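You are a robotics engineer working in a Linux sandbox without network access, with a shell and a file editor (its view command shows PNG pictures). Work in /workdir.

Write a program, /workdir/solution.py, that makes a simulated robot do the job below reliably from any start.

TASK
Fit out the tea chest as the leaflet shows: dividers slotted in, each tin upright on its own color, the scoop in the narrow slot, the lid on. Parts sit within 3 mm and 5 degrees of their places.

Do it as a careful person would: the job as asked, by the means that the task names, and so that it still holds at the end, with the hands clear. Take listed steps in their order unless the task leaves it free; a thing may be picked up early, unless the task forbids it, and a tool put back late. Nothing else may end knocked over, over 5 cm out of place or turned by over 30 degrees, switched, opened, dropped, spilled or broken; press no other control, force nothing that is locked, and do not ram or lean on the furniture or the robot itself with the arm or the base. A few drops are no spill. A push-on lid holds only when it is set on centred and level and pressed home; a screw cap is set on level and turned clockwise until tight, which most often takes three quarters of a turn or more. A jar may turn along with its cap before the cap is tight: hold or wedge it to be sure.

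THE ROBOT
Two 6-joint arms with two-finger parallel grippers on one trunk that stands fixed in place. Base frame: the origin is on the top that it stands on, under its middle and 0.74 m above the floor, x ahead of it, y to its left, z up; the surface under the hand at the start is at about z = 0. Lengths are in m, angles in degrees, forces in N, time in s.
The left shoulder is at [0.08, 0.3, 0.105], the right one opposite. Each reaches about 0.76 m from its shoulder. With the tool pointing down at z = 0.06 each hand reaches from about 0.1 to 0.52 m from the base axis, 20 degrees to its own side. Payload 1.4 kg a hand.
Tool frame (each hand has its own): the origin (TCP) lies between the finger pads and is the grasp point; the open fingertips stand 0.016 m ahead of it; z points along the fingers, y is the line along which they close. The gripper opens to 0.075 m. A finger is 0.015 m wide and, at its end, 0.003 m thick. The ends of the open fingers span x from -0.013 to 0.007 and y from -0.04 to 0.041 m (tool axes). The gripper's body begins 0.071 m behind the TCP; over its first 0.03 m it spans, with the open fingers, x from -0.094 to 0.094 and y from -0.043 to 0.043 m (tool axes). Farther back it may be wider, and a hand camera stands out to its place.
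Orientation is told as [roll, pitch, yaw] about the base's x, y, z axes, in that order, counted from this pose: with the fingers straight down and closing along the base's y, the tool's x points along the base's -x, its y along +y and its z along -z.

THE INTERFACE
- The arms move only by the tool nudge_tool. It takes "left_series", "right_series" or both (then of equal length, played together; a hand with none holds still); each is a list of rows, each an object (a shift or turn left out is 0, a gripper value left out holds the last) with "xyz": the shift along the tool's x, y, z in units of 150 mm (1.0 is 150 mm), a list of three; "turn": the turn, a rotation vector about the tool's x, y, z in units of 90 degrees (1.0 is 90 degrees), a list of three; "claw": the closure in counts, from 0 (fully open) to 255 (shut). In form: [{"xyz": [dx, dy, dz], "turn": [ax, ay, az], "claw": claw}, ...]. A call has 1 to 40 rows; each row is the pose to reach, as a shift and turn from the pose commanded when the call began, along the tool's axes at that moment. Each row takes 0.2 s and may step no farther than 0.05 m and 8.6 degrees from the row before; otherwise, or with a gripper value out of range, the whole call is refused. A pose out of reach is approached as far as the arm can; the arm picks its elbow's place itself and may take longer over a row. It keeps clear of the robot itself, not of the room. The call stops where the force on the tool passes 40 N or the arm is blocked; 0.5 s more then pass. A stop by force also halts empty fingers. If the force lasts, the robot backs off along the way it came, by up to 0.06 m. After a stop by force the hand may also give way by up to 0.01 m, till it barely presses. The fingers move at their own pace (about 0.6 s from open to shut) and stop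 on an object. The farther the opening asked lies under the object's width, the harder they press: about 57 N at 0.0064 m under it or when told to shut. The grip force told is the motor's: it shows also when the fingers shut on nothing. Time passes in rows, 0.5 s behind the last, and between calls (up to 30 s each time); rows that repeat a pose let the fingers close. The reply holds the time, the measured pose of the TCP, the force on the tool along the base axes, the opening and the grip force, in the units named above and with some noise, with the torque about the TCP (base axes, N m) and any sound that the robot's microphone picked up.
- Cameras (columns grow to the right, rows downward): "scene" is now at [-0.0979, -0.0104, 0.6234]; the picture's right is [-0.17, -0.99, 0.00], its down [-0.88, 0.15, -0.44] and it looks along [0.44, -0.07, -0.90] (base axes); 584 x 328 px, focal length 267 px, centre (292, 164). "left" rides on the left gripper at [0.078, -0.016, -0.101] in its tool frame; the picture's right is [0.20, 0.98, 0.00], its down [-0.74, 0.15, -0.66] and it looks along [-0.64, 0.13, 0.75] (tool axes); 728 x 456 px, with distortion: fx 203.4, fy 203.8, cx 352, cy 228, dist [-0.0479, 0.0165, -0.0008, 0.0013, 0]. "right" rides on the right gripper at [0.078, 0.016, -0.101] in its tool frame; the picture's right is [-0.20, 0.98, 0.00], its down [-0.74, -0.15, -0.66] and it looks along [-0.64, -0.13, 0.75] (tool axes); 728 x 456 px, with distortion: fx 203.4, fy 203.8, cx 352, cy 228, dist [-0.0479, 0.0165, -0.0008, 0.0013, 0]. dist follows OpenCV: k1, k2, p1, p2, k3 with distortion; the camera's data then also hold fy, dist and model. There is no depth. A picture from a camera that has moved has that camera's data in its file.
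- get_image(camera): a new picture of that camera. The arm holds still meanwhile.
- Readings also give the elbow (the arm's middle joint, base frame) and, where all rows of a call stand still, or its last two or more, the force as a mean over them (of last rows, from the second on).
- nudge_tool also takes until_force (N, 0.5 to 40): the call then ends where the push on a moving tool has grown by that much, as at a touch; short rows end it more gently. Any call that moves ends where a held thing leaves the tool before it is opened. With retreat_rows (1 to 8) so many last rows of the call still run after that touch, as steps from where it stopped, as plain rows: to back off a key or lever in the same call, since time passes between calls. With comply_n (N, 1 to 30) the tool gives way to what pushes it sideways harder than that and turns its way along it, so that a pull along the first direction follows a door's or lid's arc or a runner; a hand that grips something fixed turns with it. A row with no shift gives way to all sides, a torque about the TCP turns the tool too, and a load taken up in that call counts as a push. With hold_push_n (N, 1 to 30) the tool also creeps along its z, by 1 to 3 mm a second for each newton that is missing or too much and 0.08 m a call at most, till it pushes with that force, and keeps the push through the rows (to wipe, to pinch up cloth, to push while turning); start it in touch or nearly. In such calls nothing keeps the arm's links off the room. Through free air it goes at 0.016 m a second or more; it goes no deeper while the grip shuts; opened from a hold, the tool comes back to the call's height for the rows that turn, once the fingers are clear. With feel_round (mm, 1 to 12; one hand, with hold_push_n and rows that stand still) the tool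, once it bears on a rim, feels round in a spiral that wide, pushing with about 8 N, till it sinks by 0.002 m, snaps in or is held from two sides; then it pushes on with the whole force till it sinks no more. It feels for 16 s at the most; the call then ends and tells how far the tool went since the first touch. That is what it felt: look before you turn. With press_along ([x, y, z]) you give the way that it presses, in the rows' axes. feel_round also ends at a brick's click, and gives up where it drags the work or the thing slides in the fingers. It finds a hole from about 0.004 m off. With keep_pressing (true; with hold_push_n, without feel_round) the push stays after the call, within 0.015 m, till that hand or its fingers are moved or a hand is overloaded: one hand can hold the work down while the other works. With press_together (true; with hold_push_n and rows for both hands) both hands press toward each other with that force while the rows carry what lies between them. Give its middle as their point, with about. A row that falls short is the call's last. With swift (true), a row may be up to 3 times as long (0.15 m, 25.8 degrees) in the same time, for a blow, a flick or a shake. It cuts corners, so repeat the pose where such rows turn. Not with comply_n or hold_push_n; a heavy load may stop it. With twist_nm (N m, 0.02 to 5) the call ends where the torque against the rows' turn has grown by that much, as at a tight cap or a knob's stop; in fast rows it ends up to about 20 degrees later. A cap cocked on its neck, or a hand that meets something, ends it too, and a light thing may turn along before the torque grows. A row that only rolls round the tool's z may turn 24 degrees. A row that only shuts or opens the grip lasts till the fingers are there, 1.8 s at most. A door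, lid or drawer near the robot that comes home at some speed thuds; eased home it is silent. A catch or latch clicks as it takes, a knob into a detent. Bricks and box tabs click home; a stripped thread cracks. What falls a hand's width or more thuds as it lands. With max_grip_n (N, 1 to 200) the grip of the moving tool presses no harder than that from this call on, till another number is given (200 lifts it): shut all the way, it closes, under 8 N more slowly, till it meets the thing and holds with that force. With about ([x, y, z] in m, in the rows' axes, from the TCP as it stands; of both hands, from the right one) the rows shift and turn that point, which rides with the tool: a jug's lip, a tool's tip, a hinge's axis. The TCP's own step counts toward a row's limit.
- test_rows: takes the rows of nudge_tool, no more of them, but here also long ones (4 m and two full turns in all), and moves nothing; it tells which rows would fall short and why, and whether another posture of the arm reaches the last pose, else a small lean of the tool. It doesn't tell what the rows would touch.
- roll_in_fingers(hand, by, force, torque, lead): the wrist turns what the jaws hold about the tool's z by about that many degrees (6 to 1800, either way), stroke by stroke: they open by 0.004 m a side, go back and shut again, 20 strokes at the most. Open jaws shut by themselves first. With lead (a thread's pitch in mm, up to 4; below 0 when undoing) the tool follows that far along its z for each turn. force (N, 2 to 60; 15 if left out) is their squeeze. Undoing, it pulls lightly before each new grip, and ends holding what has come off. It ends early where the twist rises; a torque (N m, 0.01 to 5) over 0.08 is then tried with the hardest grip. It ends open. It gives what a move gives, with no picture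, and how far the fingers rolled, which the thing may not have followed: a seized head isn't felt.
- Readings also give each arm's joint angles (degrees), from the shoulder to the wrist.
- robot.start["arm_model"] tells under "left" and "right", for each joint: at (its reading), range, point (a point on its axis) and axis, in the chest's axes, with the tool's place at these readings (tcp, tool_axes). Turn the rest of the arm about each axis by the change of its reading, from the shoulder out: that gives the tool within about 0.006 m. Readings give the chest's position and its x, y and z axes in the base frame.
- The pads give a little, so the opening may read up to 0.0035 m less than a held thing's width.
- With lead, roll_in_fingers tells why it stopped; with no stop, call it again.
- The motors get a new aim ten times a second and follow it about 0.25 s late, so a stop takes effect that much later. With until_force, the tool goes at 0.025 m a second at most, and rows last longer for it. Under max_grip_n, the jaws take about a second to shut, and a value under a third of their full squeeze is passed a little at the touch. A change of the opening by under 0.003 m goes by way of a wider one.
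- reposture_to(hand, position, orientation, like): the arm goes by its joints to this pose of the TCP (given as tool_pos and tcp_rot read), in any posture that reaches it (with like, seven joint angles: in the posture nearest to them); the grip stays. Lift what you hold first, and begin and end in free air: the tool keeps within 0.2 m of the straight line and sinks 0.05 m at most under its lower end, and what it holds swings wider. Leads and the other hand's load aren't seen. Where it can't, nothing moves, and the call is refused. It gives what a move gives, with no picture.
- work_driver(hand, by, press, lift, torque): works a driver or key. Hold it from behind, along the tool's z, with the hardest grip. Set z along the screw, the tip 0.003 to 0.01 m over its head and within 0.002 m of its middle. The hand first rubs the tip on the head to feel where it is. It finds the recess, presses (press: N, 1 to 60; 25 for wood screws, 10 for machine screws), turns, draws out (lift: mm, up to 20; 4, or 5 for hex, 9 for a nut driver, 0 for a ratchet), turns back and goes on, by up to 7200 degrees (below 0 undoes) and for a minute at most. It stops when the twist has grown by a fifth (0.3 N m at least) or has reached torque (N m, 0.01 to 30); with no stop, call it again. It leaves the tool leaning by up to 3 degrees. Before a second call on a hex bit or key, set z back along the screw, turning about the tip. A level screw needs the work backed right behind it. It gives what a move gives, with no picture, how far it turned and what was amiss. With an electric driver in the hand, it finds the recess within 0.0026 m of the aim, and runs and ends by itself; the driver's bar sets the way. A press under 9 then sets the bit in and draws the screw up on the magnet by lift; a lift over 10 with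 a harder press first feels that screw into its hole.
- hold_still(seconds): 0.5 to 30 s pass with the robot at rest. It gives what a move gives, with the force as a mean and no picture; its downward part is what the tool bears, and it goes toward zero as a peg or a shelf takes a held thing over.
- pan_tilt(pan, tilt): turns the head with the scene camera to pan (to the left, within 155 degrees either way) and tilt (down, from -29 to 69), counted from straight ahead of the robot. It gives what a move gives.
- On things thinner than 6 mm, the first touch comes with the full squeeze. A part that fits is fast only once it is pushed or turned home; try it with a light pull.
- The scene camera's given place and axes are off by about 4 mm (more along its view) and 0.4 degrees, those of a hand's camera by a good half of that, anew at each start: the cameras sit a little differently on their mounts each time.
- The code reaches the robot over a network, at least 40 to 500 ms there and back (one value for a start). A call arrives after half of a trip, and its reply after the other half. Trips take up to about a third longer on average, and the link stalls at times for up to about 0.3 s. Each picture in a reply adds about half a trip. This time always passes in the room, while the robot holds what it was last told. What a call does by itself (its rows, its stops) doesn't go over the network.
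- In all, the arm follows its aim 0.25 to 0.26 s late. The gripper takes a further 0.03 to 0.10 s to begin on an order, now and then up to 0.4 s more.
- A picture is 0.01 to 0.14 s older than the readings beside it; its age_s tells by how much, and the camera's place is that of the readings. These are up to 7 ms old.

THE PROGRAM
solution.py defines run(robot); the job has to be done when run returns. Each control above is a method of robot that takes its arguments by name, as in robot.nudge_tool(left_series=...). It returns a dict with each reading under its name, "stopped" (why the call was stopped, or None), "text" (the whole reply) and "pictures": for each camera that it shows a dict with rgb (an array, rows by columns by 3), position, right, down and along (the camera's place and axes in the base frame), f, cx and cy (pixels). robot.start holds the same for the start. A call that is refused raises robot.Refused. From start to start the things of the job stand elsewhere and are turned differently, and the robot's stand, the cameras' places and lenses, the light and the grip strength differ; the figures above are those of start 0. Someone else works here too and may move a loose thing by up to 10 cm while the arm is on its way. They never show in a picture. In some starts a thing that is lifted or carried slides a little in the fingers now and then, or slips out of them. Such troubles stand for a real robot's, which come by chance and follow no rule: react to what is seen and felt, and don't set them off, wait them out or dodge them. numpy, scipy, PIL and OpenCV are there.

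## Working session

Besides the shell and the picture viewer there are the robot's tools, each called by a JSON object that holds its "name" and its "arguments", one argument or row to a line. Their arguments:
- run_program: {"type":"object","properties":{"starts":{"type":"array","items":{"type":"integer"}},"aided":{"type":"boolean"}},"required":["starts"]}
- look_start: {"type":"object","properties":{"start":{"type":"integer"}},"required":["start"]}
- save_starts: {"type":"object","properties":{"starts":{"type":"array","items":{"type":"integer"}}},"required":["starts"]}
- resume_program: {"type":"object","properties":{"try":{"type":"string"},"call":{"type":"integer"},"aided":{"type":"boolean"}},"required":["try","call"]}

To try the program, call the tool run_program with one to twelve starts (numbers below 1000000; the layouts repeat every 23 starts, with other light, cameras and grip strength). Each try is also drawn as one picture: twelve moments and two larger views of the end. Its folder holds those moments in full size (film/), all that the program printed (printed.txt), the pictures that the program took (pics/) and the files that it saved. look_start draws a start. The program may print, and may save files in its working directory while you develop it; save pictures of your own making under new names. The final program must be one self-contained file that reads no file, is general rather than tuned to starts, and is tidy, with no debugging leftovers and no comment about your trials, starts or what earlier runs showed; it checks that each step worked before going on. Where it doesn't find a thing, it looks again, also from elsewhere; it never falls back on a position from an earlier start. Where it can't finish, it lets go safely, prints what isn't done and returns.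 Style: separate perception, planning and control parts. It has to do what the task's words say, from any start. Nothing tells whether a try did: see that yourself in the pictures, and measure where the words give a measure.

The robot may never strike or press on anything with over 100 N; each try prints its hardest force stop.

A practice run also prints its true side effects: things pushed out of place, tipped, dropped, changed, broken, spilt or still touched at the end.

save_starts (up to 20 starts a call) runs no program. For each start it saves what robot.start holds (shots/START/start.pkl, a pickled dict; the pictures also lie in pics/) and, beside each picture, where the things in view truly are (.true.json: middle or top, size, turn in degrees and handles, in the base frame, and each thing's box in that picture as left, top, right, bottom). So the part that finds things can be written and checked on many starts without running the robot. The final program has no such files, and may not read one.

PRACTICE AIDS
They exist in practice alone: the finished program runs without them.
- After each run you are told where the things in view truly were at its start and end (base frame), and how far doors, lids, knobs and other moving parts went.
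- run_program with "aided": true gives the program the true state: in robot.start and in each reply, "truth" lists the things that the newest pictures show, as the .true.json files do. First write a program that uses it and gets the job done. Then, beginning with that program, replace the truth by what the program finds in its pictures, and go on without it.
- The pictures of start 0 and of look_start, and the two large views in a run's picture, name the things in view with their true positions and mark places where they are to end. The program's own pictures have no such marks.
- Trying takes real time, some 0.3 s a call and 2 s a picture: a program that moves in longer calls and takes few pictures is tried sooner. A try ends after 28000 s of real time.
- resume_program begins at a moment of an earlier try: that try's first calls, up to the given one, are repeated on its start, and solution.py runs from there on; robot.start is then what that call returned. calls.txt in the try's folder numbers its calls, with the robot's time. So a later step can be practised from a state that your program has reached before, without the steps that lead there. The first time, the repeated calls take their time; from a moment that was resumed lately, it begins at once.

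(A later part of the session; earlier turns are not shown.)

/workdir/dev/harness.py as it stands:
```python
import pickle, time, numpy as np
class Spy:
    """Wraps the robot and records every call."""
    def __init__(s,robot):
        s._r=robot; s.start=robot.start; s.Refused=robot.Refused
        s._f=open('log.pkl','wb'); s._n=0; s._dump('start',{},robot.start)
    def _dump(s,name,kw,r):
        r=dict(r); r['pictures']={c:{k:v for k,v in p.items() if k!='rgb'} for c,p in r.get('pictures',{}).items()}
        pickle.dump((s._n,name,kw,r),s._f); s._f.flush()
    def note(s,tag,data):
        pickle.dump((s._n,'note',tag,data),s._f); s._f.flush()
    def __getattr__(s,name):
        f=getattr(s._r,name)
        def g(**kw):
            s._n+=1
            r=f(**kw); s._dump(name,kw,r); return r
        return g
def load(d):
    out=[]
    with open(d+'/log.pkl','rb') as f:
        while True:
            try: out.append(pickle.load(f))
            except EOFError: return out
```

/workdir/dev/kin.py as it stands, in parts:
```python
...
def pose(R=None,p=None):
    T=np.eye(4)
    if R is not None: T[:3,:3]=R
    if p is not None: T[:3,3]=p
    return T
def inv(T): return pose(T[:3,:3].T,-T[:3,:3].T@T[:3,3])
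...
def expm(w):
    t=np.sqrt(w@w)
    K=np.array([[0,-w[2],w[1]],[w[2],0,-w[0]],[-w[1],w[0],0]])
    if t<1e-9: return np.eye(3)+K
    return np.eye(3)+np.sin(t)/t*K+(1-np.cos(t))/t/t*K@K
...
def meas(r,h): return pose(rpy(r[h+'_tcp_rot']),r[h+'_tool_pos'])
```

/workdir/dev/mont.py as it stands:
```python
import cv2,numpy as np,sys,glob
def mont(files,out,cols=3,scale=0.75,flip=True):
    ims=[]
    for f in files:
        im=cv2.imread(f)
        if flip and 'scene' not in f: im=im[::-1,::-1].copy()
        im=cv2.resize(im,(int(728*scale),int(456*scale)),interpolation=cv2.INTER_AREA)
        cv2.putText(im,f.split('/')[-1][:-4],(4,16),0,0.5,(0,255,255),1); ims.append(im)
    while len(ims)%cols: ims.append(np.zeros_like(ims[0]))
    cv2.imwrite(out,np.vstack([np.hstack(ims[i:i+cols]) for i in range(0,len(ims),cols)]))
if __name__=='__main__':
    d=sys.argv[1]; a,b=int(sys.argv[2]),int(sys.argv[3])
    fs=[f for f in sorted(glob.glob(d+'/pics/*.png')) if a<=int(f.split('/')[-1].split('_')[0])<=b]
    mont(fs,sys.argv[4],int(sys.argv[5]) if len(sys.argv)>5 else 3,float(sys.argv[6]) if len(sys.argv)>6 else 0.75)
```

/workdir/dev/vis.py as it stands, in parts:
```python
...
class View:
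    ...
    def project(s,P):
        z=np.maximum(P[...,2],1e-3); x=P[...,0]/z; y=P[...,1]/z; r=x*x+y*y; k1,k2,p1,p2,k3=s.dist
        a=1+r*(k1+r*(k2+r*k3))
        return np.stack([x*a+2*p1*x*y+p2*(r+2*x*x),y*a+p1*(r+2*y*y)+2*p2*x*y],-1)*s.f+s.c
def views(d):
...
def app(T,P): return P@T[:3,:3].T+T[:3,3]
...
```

{"name": "run_program", "arguments": {
  "starts": [8],
  "aided": true
}}

```text
start 8: the program ran to its end; ended at 90 s after 87 calls; force stops 1, the hardest at 60 N; side effects: none; picture: runs/007_start8/film.png
truly, at the start (base frame, m): tea chest middle [0.261, -0.021, 0.023], turned 83.0 degrees; long divider middle [0.247, -0.229, 0.027], turned -94.0 degrees; short divider middle [0.211, -0.227, 0.027], turned -94.0 degrees; short divider middle [0.175, -0.224, 0.027], turned -94.0 degrees; red tea tin middle [0.424, 0.084, 0.03], turned -6.0 degrees; green tea tin middle [0.392, 0.223, 0.03], turned 75.0 degrees; blue tea tin middle [0.445, -0.11, 0.03], turned -131.0 degrees; yellow tea tin middle [0.207, 0.186, 0.03], turned 43.0 degrees; purple tea tin middle [0.477, 0.357, 0.03], turned 39.0 degrees; black tea tin middle [0.359, 0.387, 0.03], turned -110.0 degrees; tea scoop middle [0.208, 0.311, 0.009], turned 33.0 degrees; tea chest lid middle [0.435, -0.335, 0.032], turned 65.0 degrees; divider rest middle [0.211, -0.227, 0.01], turned -94.0 degrees; large tier middle [0.42, 0.52, 0.017], turned -90.0 degrees; small tier middle [0.255, 0.51, 0.017], turned -90.0 degrees; candelabra arm middle [0.349, -0.616, 0.051], turned 0.0 degrees
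truly, at the end (base frame, m): tea chest middle [0.261, -0.021, 0.023], turned 83.0 degrees; long divider middle [0.247, -0.229, 0.027], turned -94.0 degrees; short divider middle [0.211, -0.227, 0.027], turned -94.0 degrees; short divider middle [0.175, -0.224, 0.027], turned -94.0 degrees; red tea tin middle [0.424, 0.084, 0.03], turned -6.0 degrees; green tea tin middle [0.392, 0.223, 0.03], turned 75.0 degrees; blue tea tin middle [0.445, -0.11, 0.03], turned -131.0 degrees; yellow tea tin middle [0.217, 0.159, 0.03], turned 43.0 degrees; purple tea tin middle [0.477, 0.357, 0.03], turned 39.0 degrees; black tea tin middle [0.359, 0.387, 0.03], turned -110.0 degrees; tea scoop middle [0.208, 0.311, 0.009], turned 33.0 degrees; tea chest lid middle [0.435, -0.335, 0.032], turned 65.0 degrees; divider rest middle [0.211, -0.227, 0.01], turned -94.0 degrees; leaflet middle [0.619, 0.02, 0.133], turned -90.0 degrees
0.1, -0.5, 1.3] 0.075  
 l t 52.5 err mm [-1.  -1.8 -2.8] dq [-0.26  0.84  0.18 -0.36 -0.65  0.94] q [ 61.43 -13.35 122.82  71.18  89.35  32.63] F [0.4, -1.2, 1.6] 0.056  
 r t 54.5 err mm [-4.1 -1.6  2.3] dq [ 0.25 -0.49 -0.01  0.75 -0.77 -0.25] q [ 62.79 -11.69 120.34  71.6   89.23  42.29] F [-0.2, -2.1, -0.9] 0.056  
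 l t 56.4 err mm [-1.  -1.7 -2.8] dq [-0.27  0.82  0.19 -0.36 -0.65  0.93] q [ 61.42 -13.37 122.83  71.19  89.35  32.61] F [-0.3, -1.2, 0.9] 0.037  
 r t 58.4 err mm [-3.7 -1.4  2.3] dq [ 0.29 -0.41 -0.09  0.74 -0.63 -0.21] q [ 62.83 -11.62 120.26  71.59  89.37  42.33] F [-1.0, -3.9, -1.3] 0.037  
 l t 60.4 err mm [-1.  -1.7 -2.8] dq [-0.27  0.82  0.19 -0.36 -0.65  0.93] q [ 61.42 -13.37 122.83  71.19  89.35  32.61] F [0.3, -1.8, 0.2] 0.019  
 r t 62.3 err mm [-3.7 -1.2  2.5] dq [ 0.38 -0.44 -0.14  0.74 -0.56 -0.22] q [ 62.92 -11.64 120.22  71.59  89.44  42.32] F [1.7, 1.2, -0.1] 0.019  
 l t 64.3 err mm [-0.9 -1.7 -2.8] dq [-0.3   0.83  0.18 -0.36 -0.65  0.9 ] q [ 61.4  -13.36 122.83  71.19  89.35  32.59] F [0.1, -2.0, 0.6] 0.0  
 r t 66.3 err mm [-2.7 -1.7  2.1] dq [-0.01 -0.39 -0.06  0.69 -0.63 -0.31] q [ 62.53 -11.6  120.29  71.54  89.37  42.23] F [-1.8, -2.0, 0.1] 0.0  
 l t 68.2 err mm [-1.6 -1.5 -6.3] dq [-0.39 -0.48  1.83 -1.66 -0.5   2.71] q [ 27.77  -3.38 105.85  77.22  89.51   0.86] F [-3.3, 2.0, -2.8] 0.075  
 l t 71.0 err mm [ 0.7  6.9 -6.8] dq [-0.82 -0.31  1.43 -0.28  0.93  2.5 ] q [ 35.63  -4.26  92.92  60.88  64.65 -33.56] F [-4.4, 2.9, -4.5] 0.075  
 r t 73.2 err mm [ 0.3  1.  -0.4] dq [ 0.03 -0.35  0.44 -0.63 -0.17  0.13] q [27.87 10.35 92.16 76.94 89.83 27.97] F [-4.7, -1.7, -1.8] 0.0  
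 r t 74.2 err mm [ 0.2 -0.2  0.6] dq [-0.07 -0.29  0.21 -0.36 -0.3  -1.27] q [35.08 16.31 84.57 78.67 89.69 33.89] F [-4.0, -2.7, -2.0] 0.0  
 r t 76.9 err mm [-3.7 -0.7  0.2] dq [ 0.18  0.1  -0.09  0.58 -0.26 -1.82] q [32.09 10.4  92.11 78.07 89.74 75.09] F [5.2, 2.5, 1.8] 0.0  
 r t 78.9 err mm [-3.8 -1.1 -0.6] dq [-0.01 -0.01  0.19  0.38 -0.3  -1.92] q [31.86  6.1  97.2  77.25 89.7  99.96] F [5.1, 3.1, 2.1] 0.0  
 r t 83.6 err mm [-1.6  1.3  0.8] dq [ 0.02 -0.33  0.21 -0.16 -0.32  1.32] q [40.46 18.33 81.86 79.53 89.68 -3.23] F [0.1, 0.4, -0.3] 0.0  
 r t 86.2 err mm [-3.3 -0.3  0. ] dq [ 0.1   0.1  -0.09  0.55 -0.3   1.3 ] q [ 45.58  15.53  85.78  79.24  89.7  -43.22] F [4.3, 3.9, 1.5] 0.0  
 r t 89.0 err mm [-2.8 -1.7  0.4] dq [ 0.02 -0.   -0.14  0.64 -0.29  1.32] q [ 47.93   7.71  95.07  77.71  89.71 -90.77] F [3.6, 4.1, 1.4] 0.0
```

```bash
cd /workdir; grep -n "stopped\|SHORT\|INFEAS" runs/007_start8/printed.txt | cut -c1-330;  python3 - <<'EOF'
import sys; sys.path.insert(0,'dev')
from vis import *
from mont import mont
for n,name,kw,r in load('runs/007_start8'):
    if name=='nudge_tool' and ('reach' in r['text'] or r['stopped']): print(n,[l for l in r['text'].split('\n') if 'reach' in l or 'stop' in l])
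V=views('runs/007_start8'); print([v.name for v in V])
fs=['runs/007_start8/pics/'+v.name+'.png' for v in V]
mont([fs[i] for i in (1,2,4,5,11,12,15,17,18)],'view/a.png',3,0.8)
ims=[cv2.resize(v.rgb[::-1,::-1,::-1][0:290,190:550],None,fx=1.6,fy=1.6) for v in V if v.cam=='left'][-7:]
ims=[cv2.resize(cv2.convertScaleAbs(v.rgb[::-1,::-1,::-1][150:420,200:540],alpha=1.5),None,fx=1.7,fy=1.7) for v in V if v.cam=='left'][-6:]
cv2.imwrite('view/b.png',np.vstack([np.hstack(ims[:3]),np.hstack(ims[3:])]))
EOF
```

```text
6: l t 9.2 err mm [-10.    0.6  -1.1] dq [ -1.38 -22.06  11.26  -6.41   9.16  39.42] q [ -0.16 -38.39 144.65  56.53  99.16  20.64] F [-2.1, -1.6, -3.6] 0.075  SHORT
7: l t 10.4 err mm [-9.6  0.2  8.8] dq [ -8.59 -18.78   6.77  -5.27   8.98  68.91] q [ -0.12 -38.35 144.66  56.4   98.99  20.38] F [-0.8, -1.8, -1.8] 0.075  SHORT
8: l t 11.5 err mm [ -9.6 -18.8  18.9] dq [ 28.27  -9.66  -0.79  -4.2   38.85 104.97] q [ -0.13 -38.36 144.65  56.41  98.95  20.27] F [-0.3, -1.9, -1.4] 0.075  SHORT
9: l t 12.7 err mm [ -9.5   0.2 -31. ] dq [-12.78  -7.82   9.85 -19.34   8.95 117.63] q [ -0.13 -38.33 144.61  56.42  98.95  20.27] F [-0.8, -1.2, -0.9] 0.075  SHORT
10: l t 15.1 err mm [ -5.9   2.4 -29.3] dq [ -9.92 -27.82  20.35 -12.47   4.93  54.28] q [-13.15 -44.68 147.2   57.54  94.94  51.05] F [1.0, -0.3, 2.2] 0.075  SHORT
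11: l t 16.3 err mm [-5.8  1.9 -9.4] dq [  6.98 -20.01  10.91 -10.79   4.82 -18.49] q [-13.14 -44.65 147.22  57.56  94.83  51.39] F [2.1, -0.6, 1.5] 0.075  SHORT
12: l t 19.0 err mm [-14.8  -6.6 -32. ] dq [  8.56 -22.31  18.26 -13.17  10.01  19.34] q [  5.33 -39.49 138.51  63.77 100.01  16.11] F [-2.0, 0.8, -2.9] 0.075  SHORT
14: l t 22.7 err mm [11.5 10.3 -9.7] dq [ 6.17 -8.16  8.04 -6.28 20.29 34.83] q [ 42.49 -16.89 128.66  61.84 110.3   41.14] F [-0.1, 2.0, 16.1] 0.0745 stopped in row 4 (left hand): the force on the tool passed its limit at 60 N (the readings are from after the stop); the commanded pose is now the measured one 
9 ["left hand out of reach, approached as far as the arm can: row 3 (row 3: the arm would meet the robot's body; short by 0.001 m and 6.0 degrees)"]
11 ["left hand out of reach, approached as far as the arm can: row 1 (row 1: the arm would meet the robot's body; short by 0.002 m and 6.0 degrees)"]
13 ["left hand out of reach, approached as far as the arm can: row 1 (row 1: the arm would meet the robot's body; short by 0.004 m and 6.0 degrees)"]
15 ["left hand out of reach, approached as far as the arm can: row 1 (row 1: the arm would meet the robot's body; short by 0.006 m and 7.0 degrees)"]
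17 ["left hand out of reach, approached as far as the arm can: row 7 (row 7: the arm would meet the robot's body; short by 0.0 m and 3.0 degrees)"]
19 ["left hand out of reach, approached as far as the arm can: row 1 (row 1: the arm would meet the robot's body; short by 0.002 m and 7.0 degrees)"]
21 ["left hand out of reach, approached as far as the arm can: row 9 (row 9: the arm would meet the robot's body; short by 0.004 m and 8.0 degrees)"]
25 ['stops so far: 1, the hardest at 60 N', 'stopped in row 4 (left hand): the force on the tool passed its limit at 60 N (the readings are from after the stop); the commanded pose is now the measured one']
['004_left', '007_left', '009_left', '011_left', '013_left', '016_left', '018_left', '020_left', '022_left', '025_left', '027_left', '029_left', '032_left', '034_left', '036_left', '039_left', '041_left', '043_left', '046_left', '048_left', '051_left', '056_left', '058_right', '061_left', '063_right', '065_left', '068_right', '070_left', '072_right', '075_left', '077_right', '083_left', '084_scene', '086_left', '087_scene', '089_left', '090_scene', '092_left', '093_scene', '095_left', '096_scene', '098_left', '099_scene']
```

View /workdir/view/a.png

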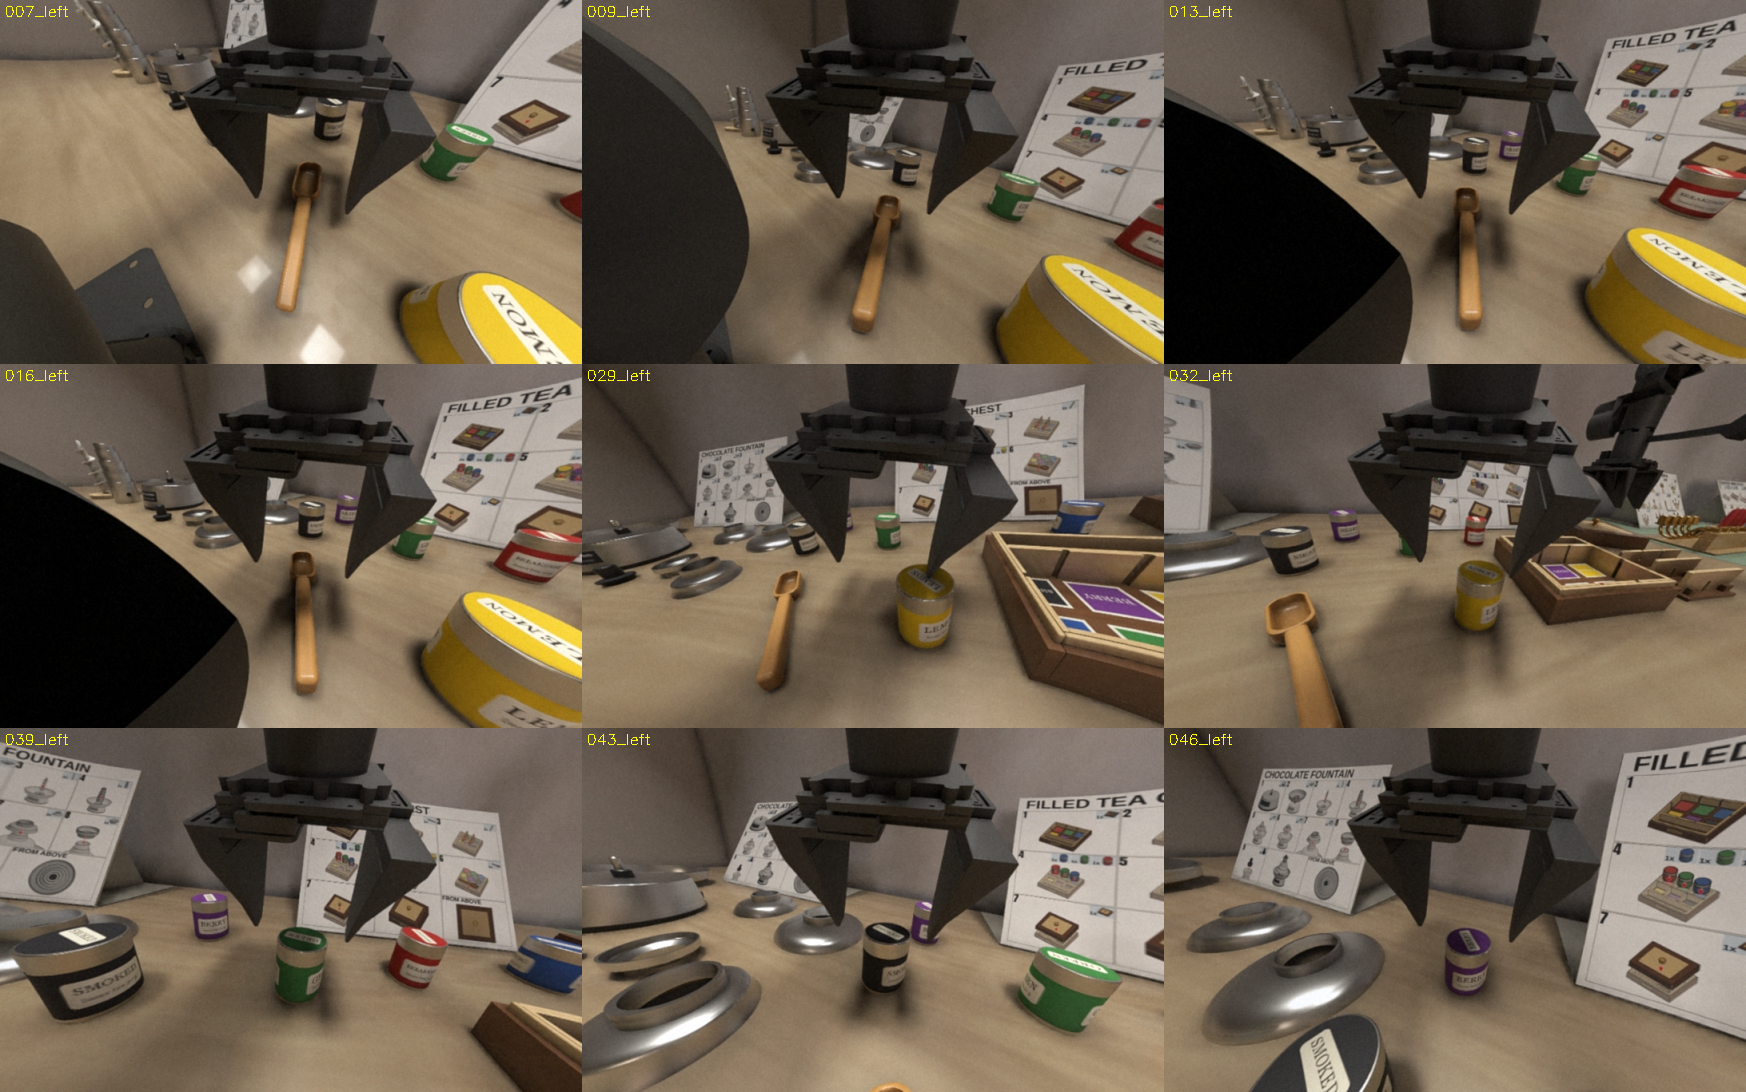

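View /workdir/view/b.png

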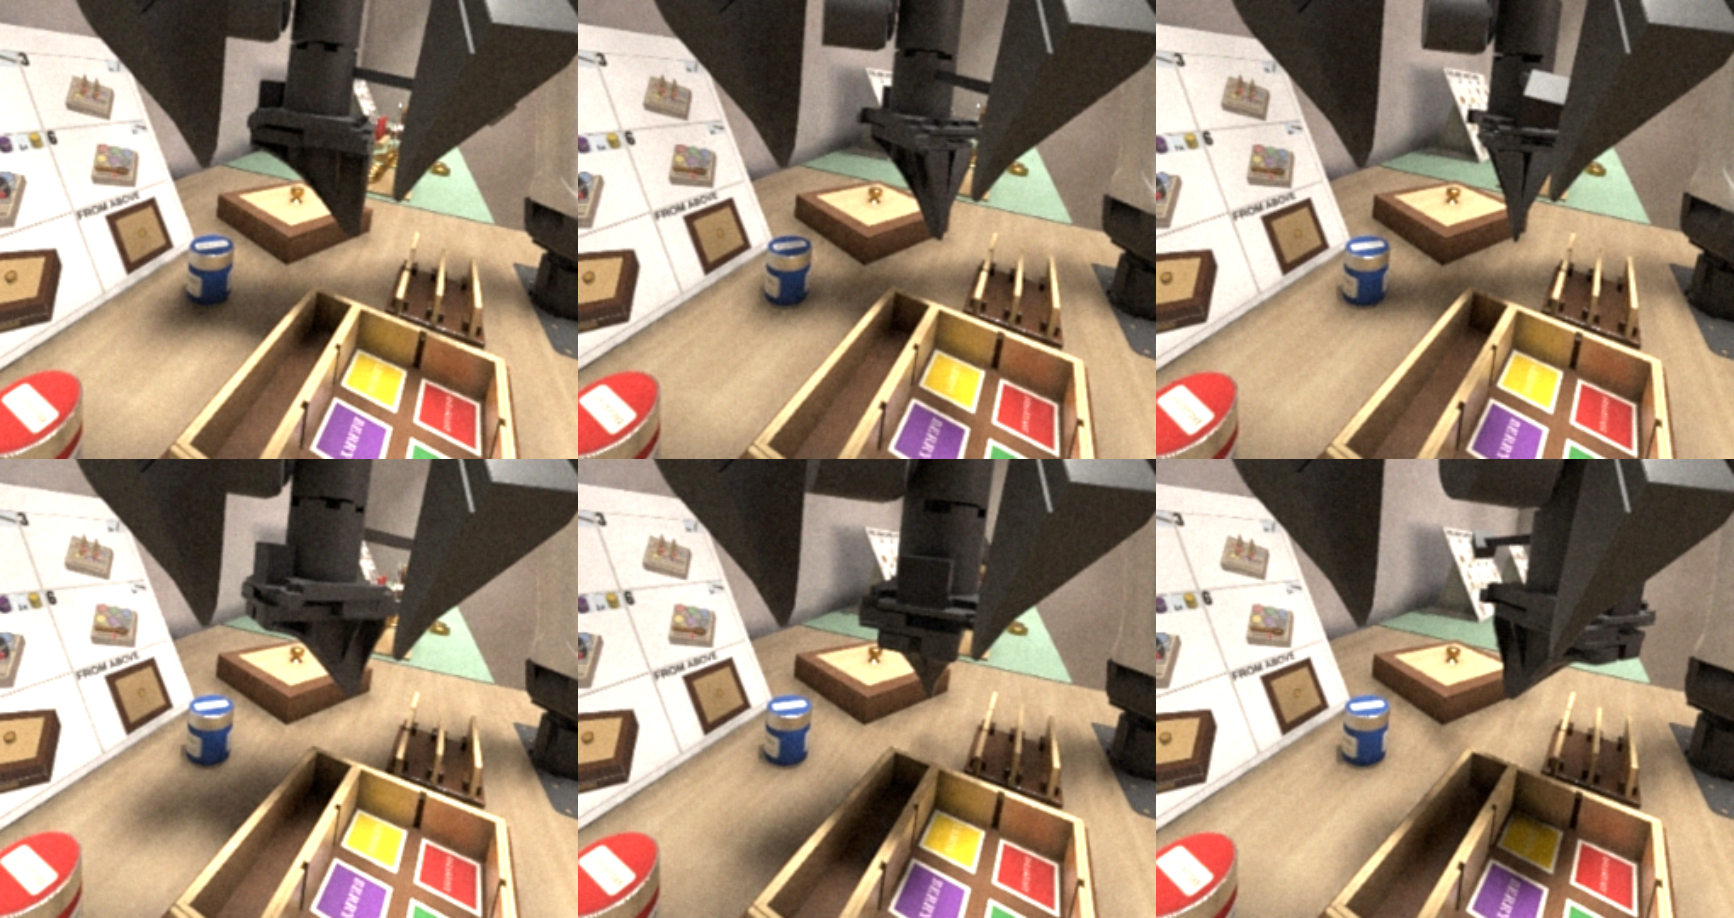

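```bash
cd /workdir; python3 - <<'EOF'
import sys; sys.path.insert(0,'dev')
from vis import *
V={v.name:v for v in views('runs/007_start8')}
def crop(v,x0=190,x1=550,y0=0,y1=290,s=2.5):
    im=v.rgb[::-1,::-1,::-1][y0:y1,x0:x1]; im=(255*(im/255.)**0.55).astype(np.uint8)
    im=cv2.resize(im,None,fx=s,fy=s,interpolation=cv2.INTER_CUBIC)
    for x in range(x0+10,x1,20): cv2.putText(im,str(x),(int((x-x0+.5)*s)-12,10),0,0.35,(0,255,255)); cv2.line(im,(int((x-x0+.5)*s),12),(int((x-x0+.5)*s),18),(0,255,255))
    for y in range(y0+20,y1,20): cv2.putText(im,str(y),(8,int((y-y0+.5)*s)+4),0,0.35,(0,255,255)); cv2.line(im,(0,int((y-y0+.5)*s)),(6,int((y-y0+.5)*s)),(0,255,255))
    return im
cv2.imwrite('view/a.png',np.vstack([np.hstack([crop(V['058_right']),crop(V['077_right'])]),np.hstack([crop(V['056_left']),crop(V['075_left'])])]))
for n in ('058_right','056_left'):
    v=V[n]; print(np.round(inv(meas(v.state,v.cam))@v.T,4))
EOF
```

```text
[[-2.031e-01 -7.386e-01 -6.428e-01  7.810e-02]
 [ 9.792e-01 -1.532e-01 -1.334e-01  1.770e-02]
 [ 1.000e-04 -6.565e-01  7.544e-01 -1.008e-01]
 [ 0.000e+00  0.000e+00  0.000e+00  1.000e+00]]
[[ 2.038e-01 -7.384e-01 -6.429e-01  7.830e-02]
 [ 9.790e-01  1.539e-01  1.336e-01 -1.660e-02]
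 [ 3.000e-04 -6.566e-01  7.542e-01 -1.010e-01]
 [ 0.000e+00  0.000e+00  0.000e+00  1.000e+00]]
```

View /workdir/view/a.png

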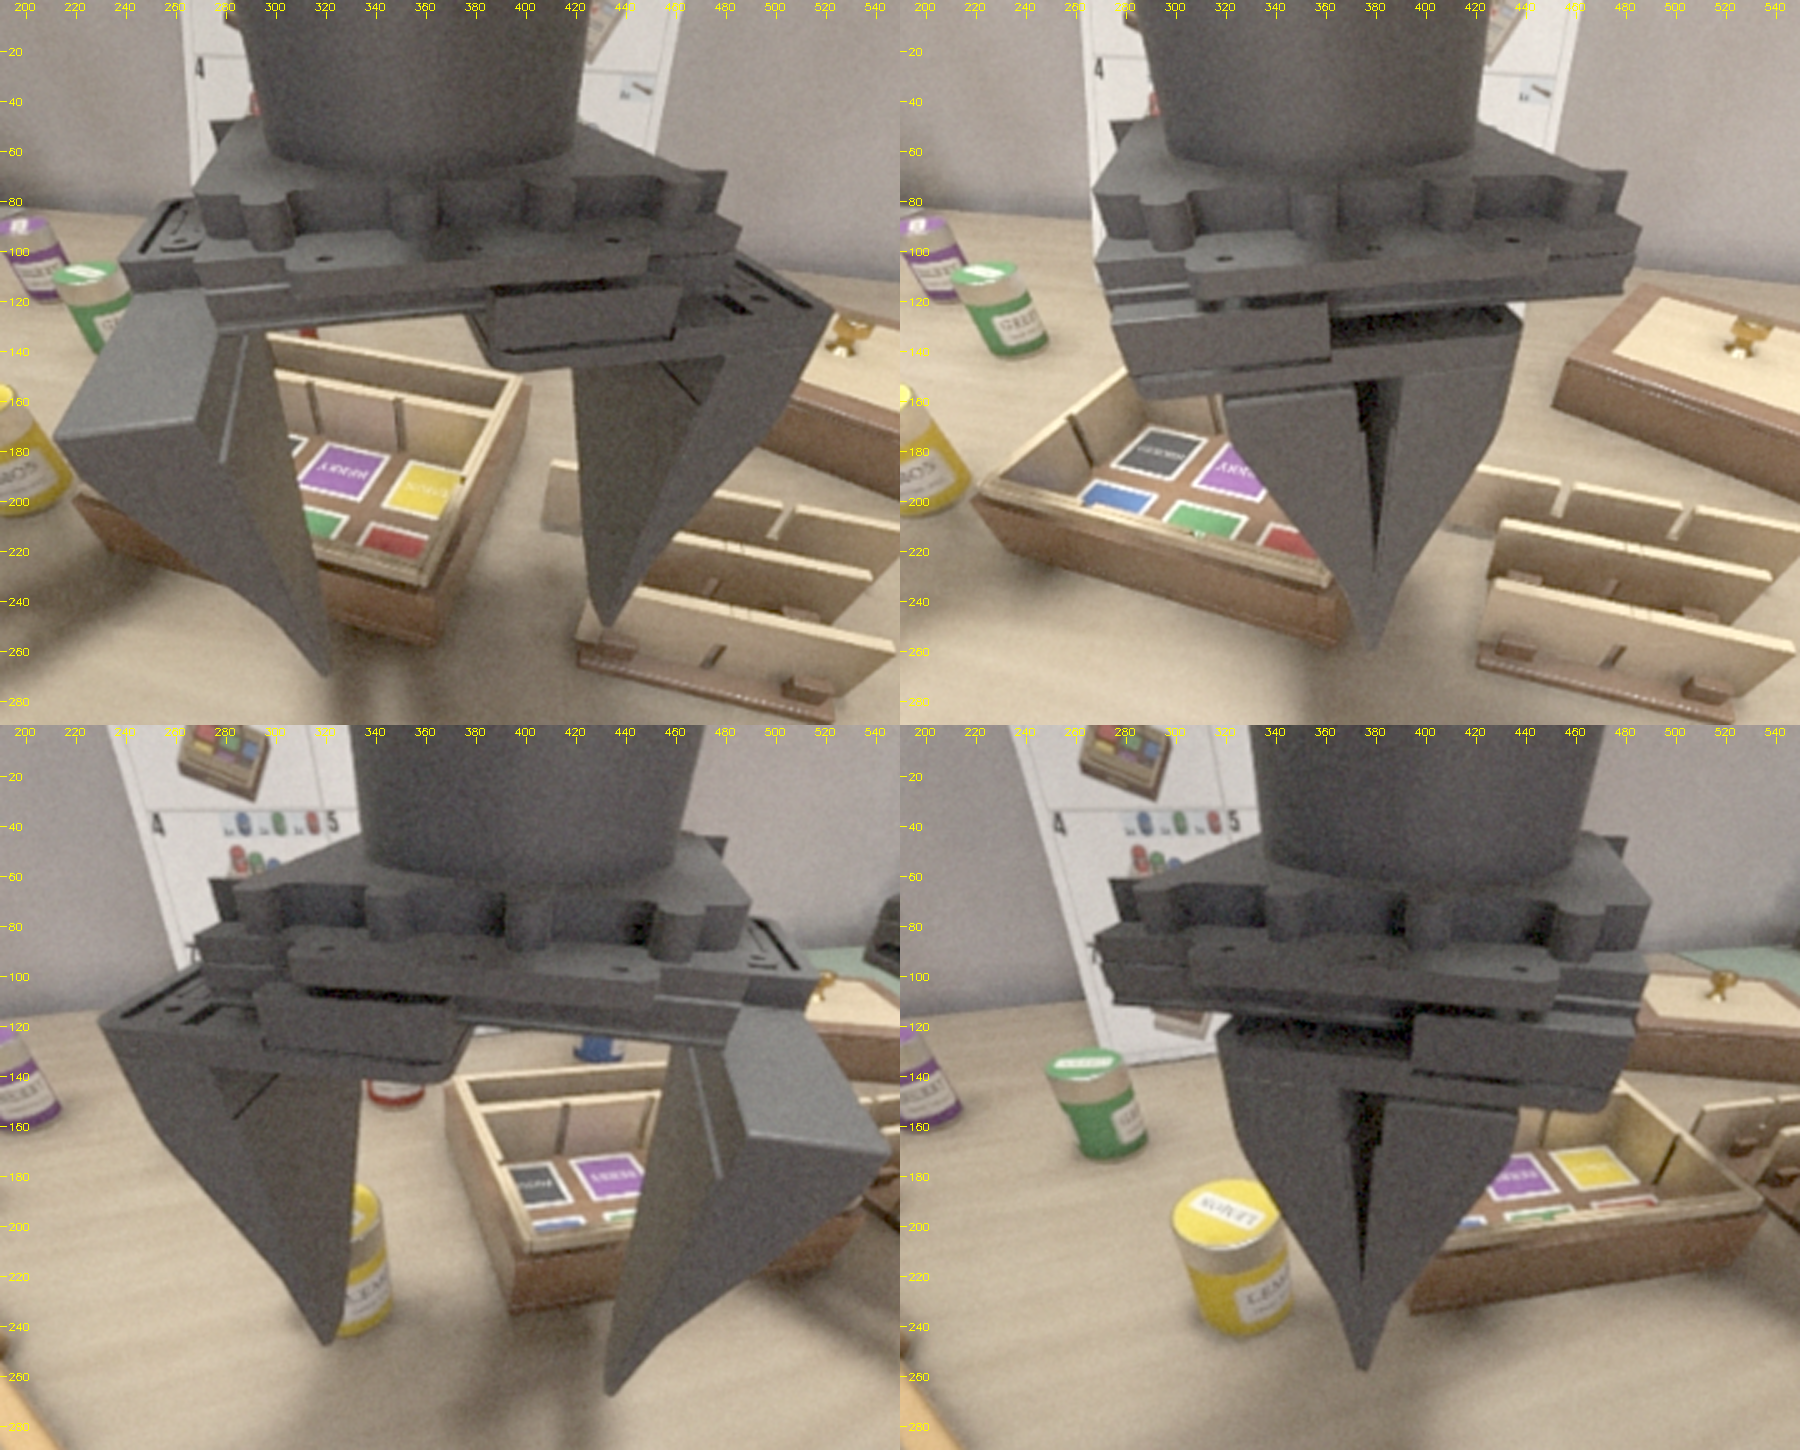

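```bash
cd /workdir; python3 - <<'EOF'
import sys; sys.path.insert(0,'dev')
from vis import *
from scipy.optimize import least_squares
np.set_printoptions(precision=1,suppress=True)
V={v.name:v for v in views('runs/007_start8')}
def tri(v,o,c,s):
    Tc=inv(inv(meas(v.state,v.cam))@v.T)
    f=lambda p:np.r_[v.project(app(Tc,p+[0,s*0.0375,0]))-([727,455]-np.array(o)),v.project(app(Tc,p))-([727,455]-np.array(c))]
    r=least_squares(f,[0,0,0.]); return r.x*1e3,np.abs(r.fun).max().round(1)
v=V['058_right']
for n,o,c,s in [('outer sh',(211.5,174.5),(318.5,160),1),('inner sh',(266.5,167.5),(372,153),1),('kink',(299,243),(369.5,236),1),('tip',(320,269),(378.5,260),1),('top',(522,124),(438.5,129),-1),('sh',(504,167),(429,173),-1),('kink',(447,227),(391,233),-1),('tip',(433,250),(380,260),-1),('slider',(388,147),(286,159),-1)]: print('R',n,*tri(v,o,c,s))
v=V['056_left']
for n,o,c,s in [('outer sh',(545.5,171),(437,154),-1),('inner sh',(490,163),(383,150),-1),('kink',(455,244),(385,233),-1),('tip',(434,267),(375.5,257),-1),('top',(229.5,118),(316,123),1),('sh',(251,161),(324,166),1),('kink',(303,222),(362,230),1),('tip',(321,247),(374.5,257),1)]: print('L',n,*tri(v,o,c,s))
# side view of the right gripper: intersect rays with the tool's y=0 plane
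v=V['083_left']; M=meas(v.state,'right'); Tc=inv(v.T)@M
pts=[(360,235),(345,235),(322,195),(290,160),(255,148),(250,118),(372,118),(372,155),(365,160),(260,82),(290,100),(352,100),(415,80)]
for p in pts:
    u=np.array([727,455])-(np.array(p)/1.7+[200,150])
    r=least_squares(lambda x:v.project(app(Tc,np.array([x[0],0,x[1]])))-u,[0,0.]); print(p,r.x*1e3)
EOF
```

```text
R outer sh [  7.5  24.4 -60.4] 0.8
R inner sh [ 10.    4.6 -62.1] 1.3
R kink [  8.4   6.5 -14. ] 2.1
R tip [ 9.   1.1 12.9] 0.7
R top [  6.1 -22.2 -67.3] 0.7
R sh [  9.4 -20.7 -49.5] 1.4
R kink [ 2.  -8.5 -2. ] 1.6
R tip [ 8.3 -0.2 14.8] 0.2
R slider [  7.6  35.5 -62.8] 0.5
L outer sh [  7.5 -24.9 -62.7] 2.0
L inner sh [  9.8  -5.4 -63.8] 0.4
L kink [  7.9  -7.6 -14.9] 0.1
L tip [ 7.7 -2.3 11.2] 0.1
L top [  6.   21.  -69.8] 0.8
L sh [  4.2  22.5 -49.6] 1.6
L kink [ 4.2  6.7 -8.9] 0.8
L tip [ 6.7 -1.5 12.9] 0.2
(360, 235) [ 9.4 18.6]
(345, 235) [-3.2 22.7]
(322, 195) [-29.8  -7.1]
(290, 160) [-64.4 -30.8]
(255, 148) [-100.3  -33.7]
(250, 118) [-109.6  -60.2]
(372, 118) [ -0.2 -82. ]
(372, 155) [  5.7 -52. ]
(365, 160) [  0.9 -46.6]
(260, 82) [-104.6  -94.5]
(290, 100) [-73.3 -83.6]
(352, 100) [-19.1 -93.4]
(415, 80) [  26.7 -117.5]
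```

```bash
cd /workdir
cat > dev/col.py <<'EOF'
import sys,json; sys.path.insert(0,'dev')
from vis import *
np.set_printoptions(precision=2,suppress=True,linewidth=200)
from collections import defaultdict
S=defaultdict(list)
def yp(t): return pose(expm(np.radians([0,0,t['yaw']])),[*t['centre'][:2],0])
def collect(v,things,S,off=np.eye(4)):
    L=np.log(cv2.GaussianBlur(v.rgb.astype(np.float32),(0,0),0.7)+8); F=np.dstack([L[...,0]-L[...,1],L[...,2]-L[...,1],L.mean(2)])
    def at(P):
        C=app(inv(v.T),P); u=v.project(C).round().astype(int); ok=(C[:,2]>0.02)&(u[:,0]>=0)&(u[:,0]<v.w)&(u[:,1]>=0)&(u[:,1]<v.h); return F[u[ok,1],u[ok,0]]
    g=np.array([[x,y,0] for x in np.arange(0,.5,.01) for y in np.arange(-.35,.35,.01)]); tb=np.median(at(g),0); S['table abs'].append(tb)
    def add(n,T,P):
        a=at(app(T,np.array(P,float)))
        if len(a): S[n].append(np.median(a,0)-tb)
    for t in things:
        T=yp(t); n=t['name']
        if 'tin' in n:
            add(n+' top',T,[[.015*np.cos(a),.015*np.sin(a),.06] for a in np.arange(0,6.28,.4)])
        if n=='tea chest':
            for k,c in enumerate('red green blue yellow purple black'.split()): add(c+' patch',T,[[(k%3-1)*.057+dx,.022+(.0285 if k<3 else -.0285)+dy,.008] for dx in(-.01,0,.01) for dy in(-.01,.01)])
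            add('rim',T,[[x,y,.046] for x in np.arange(-.08,.08,.01) for y in(-.037,.08)]); add('slot',T,[[x,-.06,.03] for x in np.arange(-.07,.07,.01)])
        if n=='tea chest lid':
            add('inlay',T,[[x,y,.04] for x in(-.05,-.03,.03,.05) for y in(-.04,0,.04)]); add('frame',T,[[x,y,.04] for x in np.arange(-.08,.08,.01) for y in(-.078,.078)])
        if n=='tea scoop': add('handle',T,[[x,0,.012] for x in np.arange(-.06,.02,.01)]); add('bowl',T,[[x,0,.012] for x in np.arange(.04,.065,.01)])
        if n=='long divider': add('divtop',T,[[x,0,.046] for x in np.arange(-.08,.08,.01)]); add('divside',T,[[x,0,.033] for x in np.arange(-.08,.08,.01)])
        if n=='divider rest': add('rest',T,[[x,y,.008] for x in np.arange(-.04,.04,.01) for y in(-.018,.018)])
        if n=='leaflet': add('leaflet',pose(None,[*t['centre'][:2],0]),[[-.0965+z*.5,y,z] for z in (.02,.05,.1) for y in np.arange(-.2,.2,.02)])
for i in range(23):
    s=pickle.load(open(f'shots/{i}/start.pkl','rb')); v=View(s['pictures']['scene'])
    collect(v,json.load(open(f'shots/{i}/pics/000_scene.true.json'))['things'],S)
for k,a in sorted(S.items()):
    a=np.array(a); print(f'{k:22s}',len(a),'med',np.median(a,0),'p15',np.percentile(a,15,axis=0),'p85',np.percentile(a,85,axis=0))
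print(np.array(S['table abs']).T)
EOF
python3 dev/col.py
```

```text
black patch            23 med [-0.07  0.1  -0.55] p15 [-0.1  -0.03 -0.8 ] p85 [ 0.01  0.16 -0.26]
black tea tin top      23 med [-0.08  0.12 -0.37] p15 [-0.1   0.07 -0.6 ] p85 [-0.04  0.15 -0.23]
blue patch             23 med [-0.21  0.41 -0.14] p15 [-0.33  0.21 -0.37] p85 [-0.1   0.56 -0.  ]
blue tea tin top       23 med [-0.23  0.42 -0.04] p15 [-0.32  0.27 -0.15] p85 [-0.14  0.54  0.11]
bowl                   23 med [ 0.13 -0.15 -0.04] p15 [-0.08 -0.23 -0.42] p85 [0.16 0.14 0.14]
divside                23 med [ 0.09 -0.11 -0.51] p15 [ 0.   -0.17 -0.73] p85 [ 0.12 -0.02  0.21]
divtop                 23 med [-0.   -0.03  0.18] p15 [-0.03 -0.18 -0.54] p85 [0.1  0.02 0.35]
frame                  23 med [ 0.14 -0.06 -0.5 ] p15 [-0.08 -0.11 -0.6 ] p85 [ 0.19  0.16 -0.41]
green patch            23 med [-0.49 -0.24 -0.19] p15 [-0.57 -0.27 -0.35] p85 [-0.27 -0.13 -0.  ]
green tea tin top      23 med [-0.31 -0.11 -0.19] p15 [-0.37 -0.17 -0.52] p85 [-0.15 -0.03 -0.07]
handle                 23 med [ 0.11 -0.19  0.03] p15 [ 0.07 -0.25 -0.53] p85 [ 0.16 -0.11  0.27]
inlay                  23 med [ 0.   -0.08  0.24] p15 [-0.1  -0.09 -0.6 ] p85 [0.02 0.17 0.28]
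leaflet                8 med [-0.1   0.15  0.23] p15 [-0.11  0.14  0.18] p85 [-0.09  0.18  0.31]
purple patch           23 med [ 0.23  0.6  -0.15] p15 [ 0.14  0.17 -0.5 ] p85 [ 0.29  0.69 -0.08]
purple tea tin top     23 med [ 0.11  0.42 -0.01] p15 [-0.    0.23 -0.35] p85 [0.21 0.6  0.13]
red patch              23 med [ 0.58  0.08 -0.28] p15 [ 0.14 -0.   -0.42] p85 [ 0.69  0.11 -0.  ]
red tea tin top        23 med [ 0.33  0.1  -0.12] p15 [ 0.1   0.05 -0.25] p85 [0.57 0.13 0.02]
rest                   12 med [ 0.08 -0.11 -0.5 ] p15 [-0.01 -0.16 -0.62] p85 [ 0.11 -0.01  0.2 ]
rim                    23 med [ 0.01 -0.05  0.1 ] p15 [-0.01 -0.09 -0.14] p85 [ 0.05 -0.02  0.33]
slot                   23 med [ 0.11 -0.04 -0.54] p15 [ 0.04 -0.14 -0.66] p85 [ 0.14  0.01 -0.27]
table abs              23 med [ 0.14 -0.21  4.78] p15 [ 0.11 -0.24  4.67] p85 [ 0.19 -0.19  4.88]
yellow patch           23 med [ 0.04 -0.64  0.05] p15 [ 0.02 -0.68 -0.35] p85 [ 0.07 -0.2   0.15]
yellow tea tin top     23 med [ 0.   -0.37  0.22] p15 [-0.05 -0.48 -0.08] p85 [ 0.02 -0.13  0.33]
[[ 0.11  0.18  0.12  0.08  0.14  0.24  0.08  0.16  0.13  0.12  0.19  0.13  0.19  0.13  0.15  0.11  0.19  0.13  0.19  0.13  0.15  0.19  0.16]
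 [-0.19 -0.21 -0.17 -0.2  -0.19 -0.3  -0.21 -0.25 -0.22 -0.22 -0.22 -0.19 -0.23 -0.19 -0.21 -0.19 -0.24 -0.21 -0.25 -0.22 -0.2  -0.23 -0.2 ]
 [ 4.7   4.67  4.79  4.87  4.78  4.67  4.62  4.64  4.77  4.83  4.84  4.76  4.77  4.9   4.71  4.8   4.78  4.95  4.73  4.89  4.95  4.64  4.79]]
```

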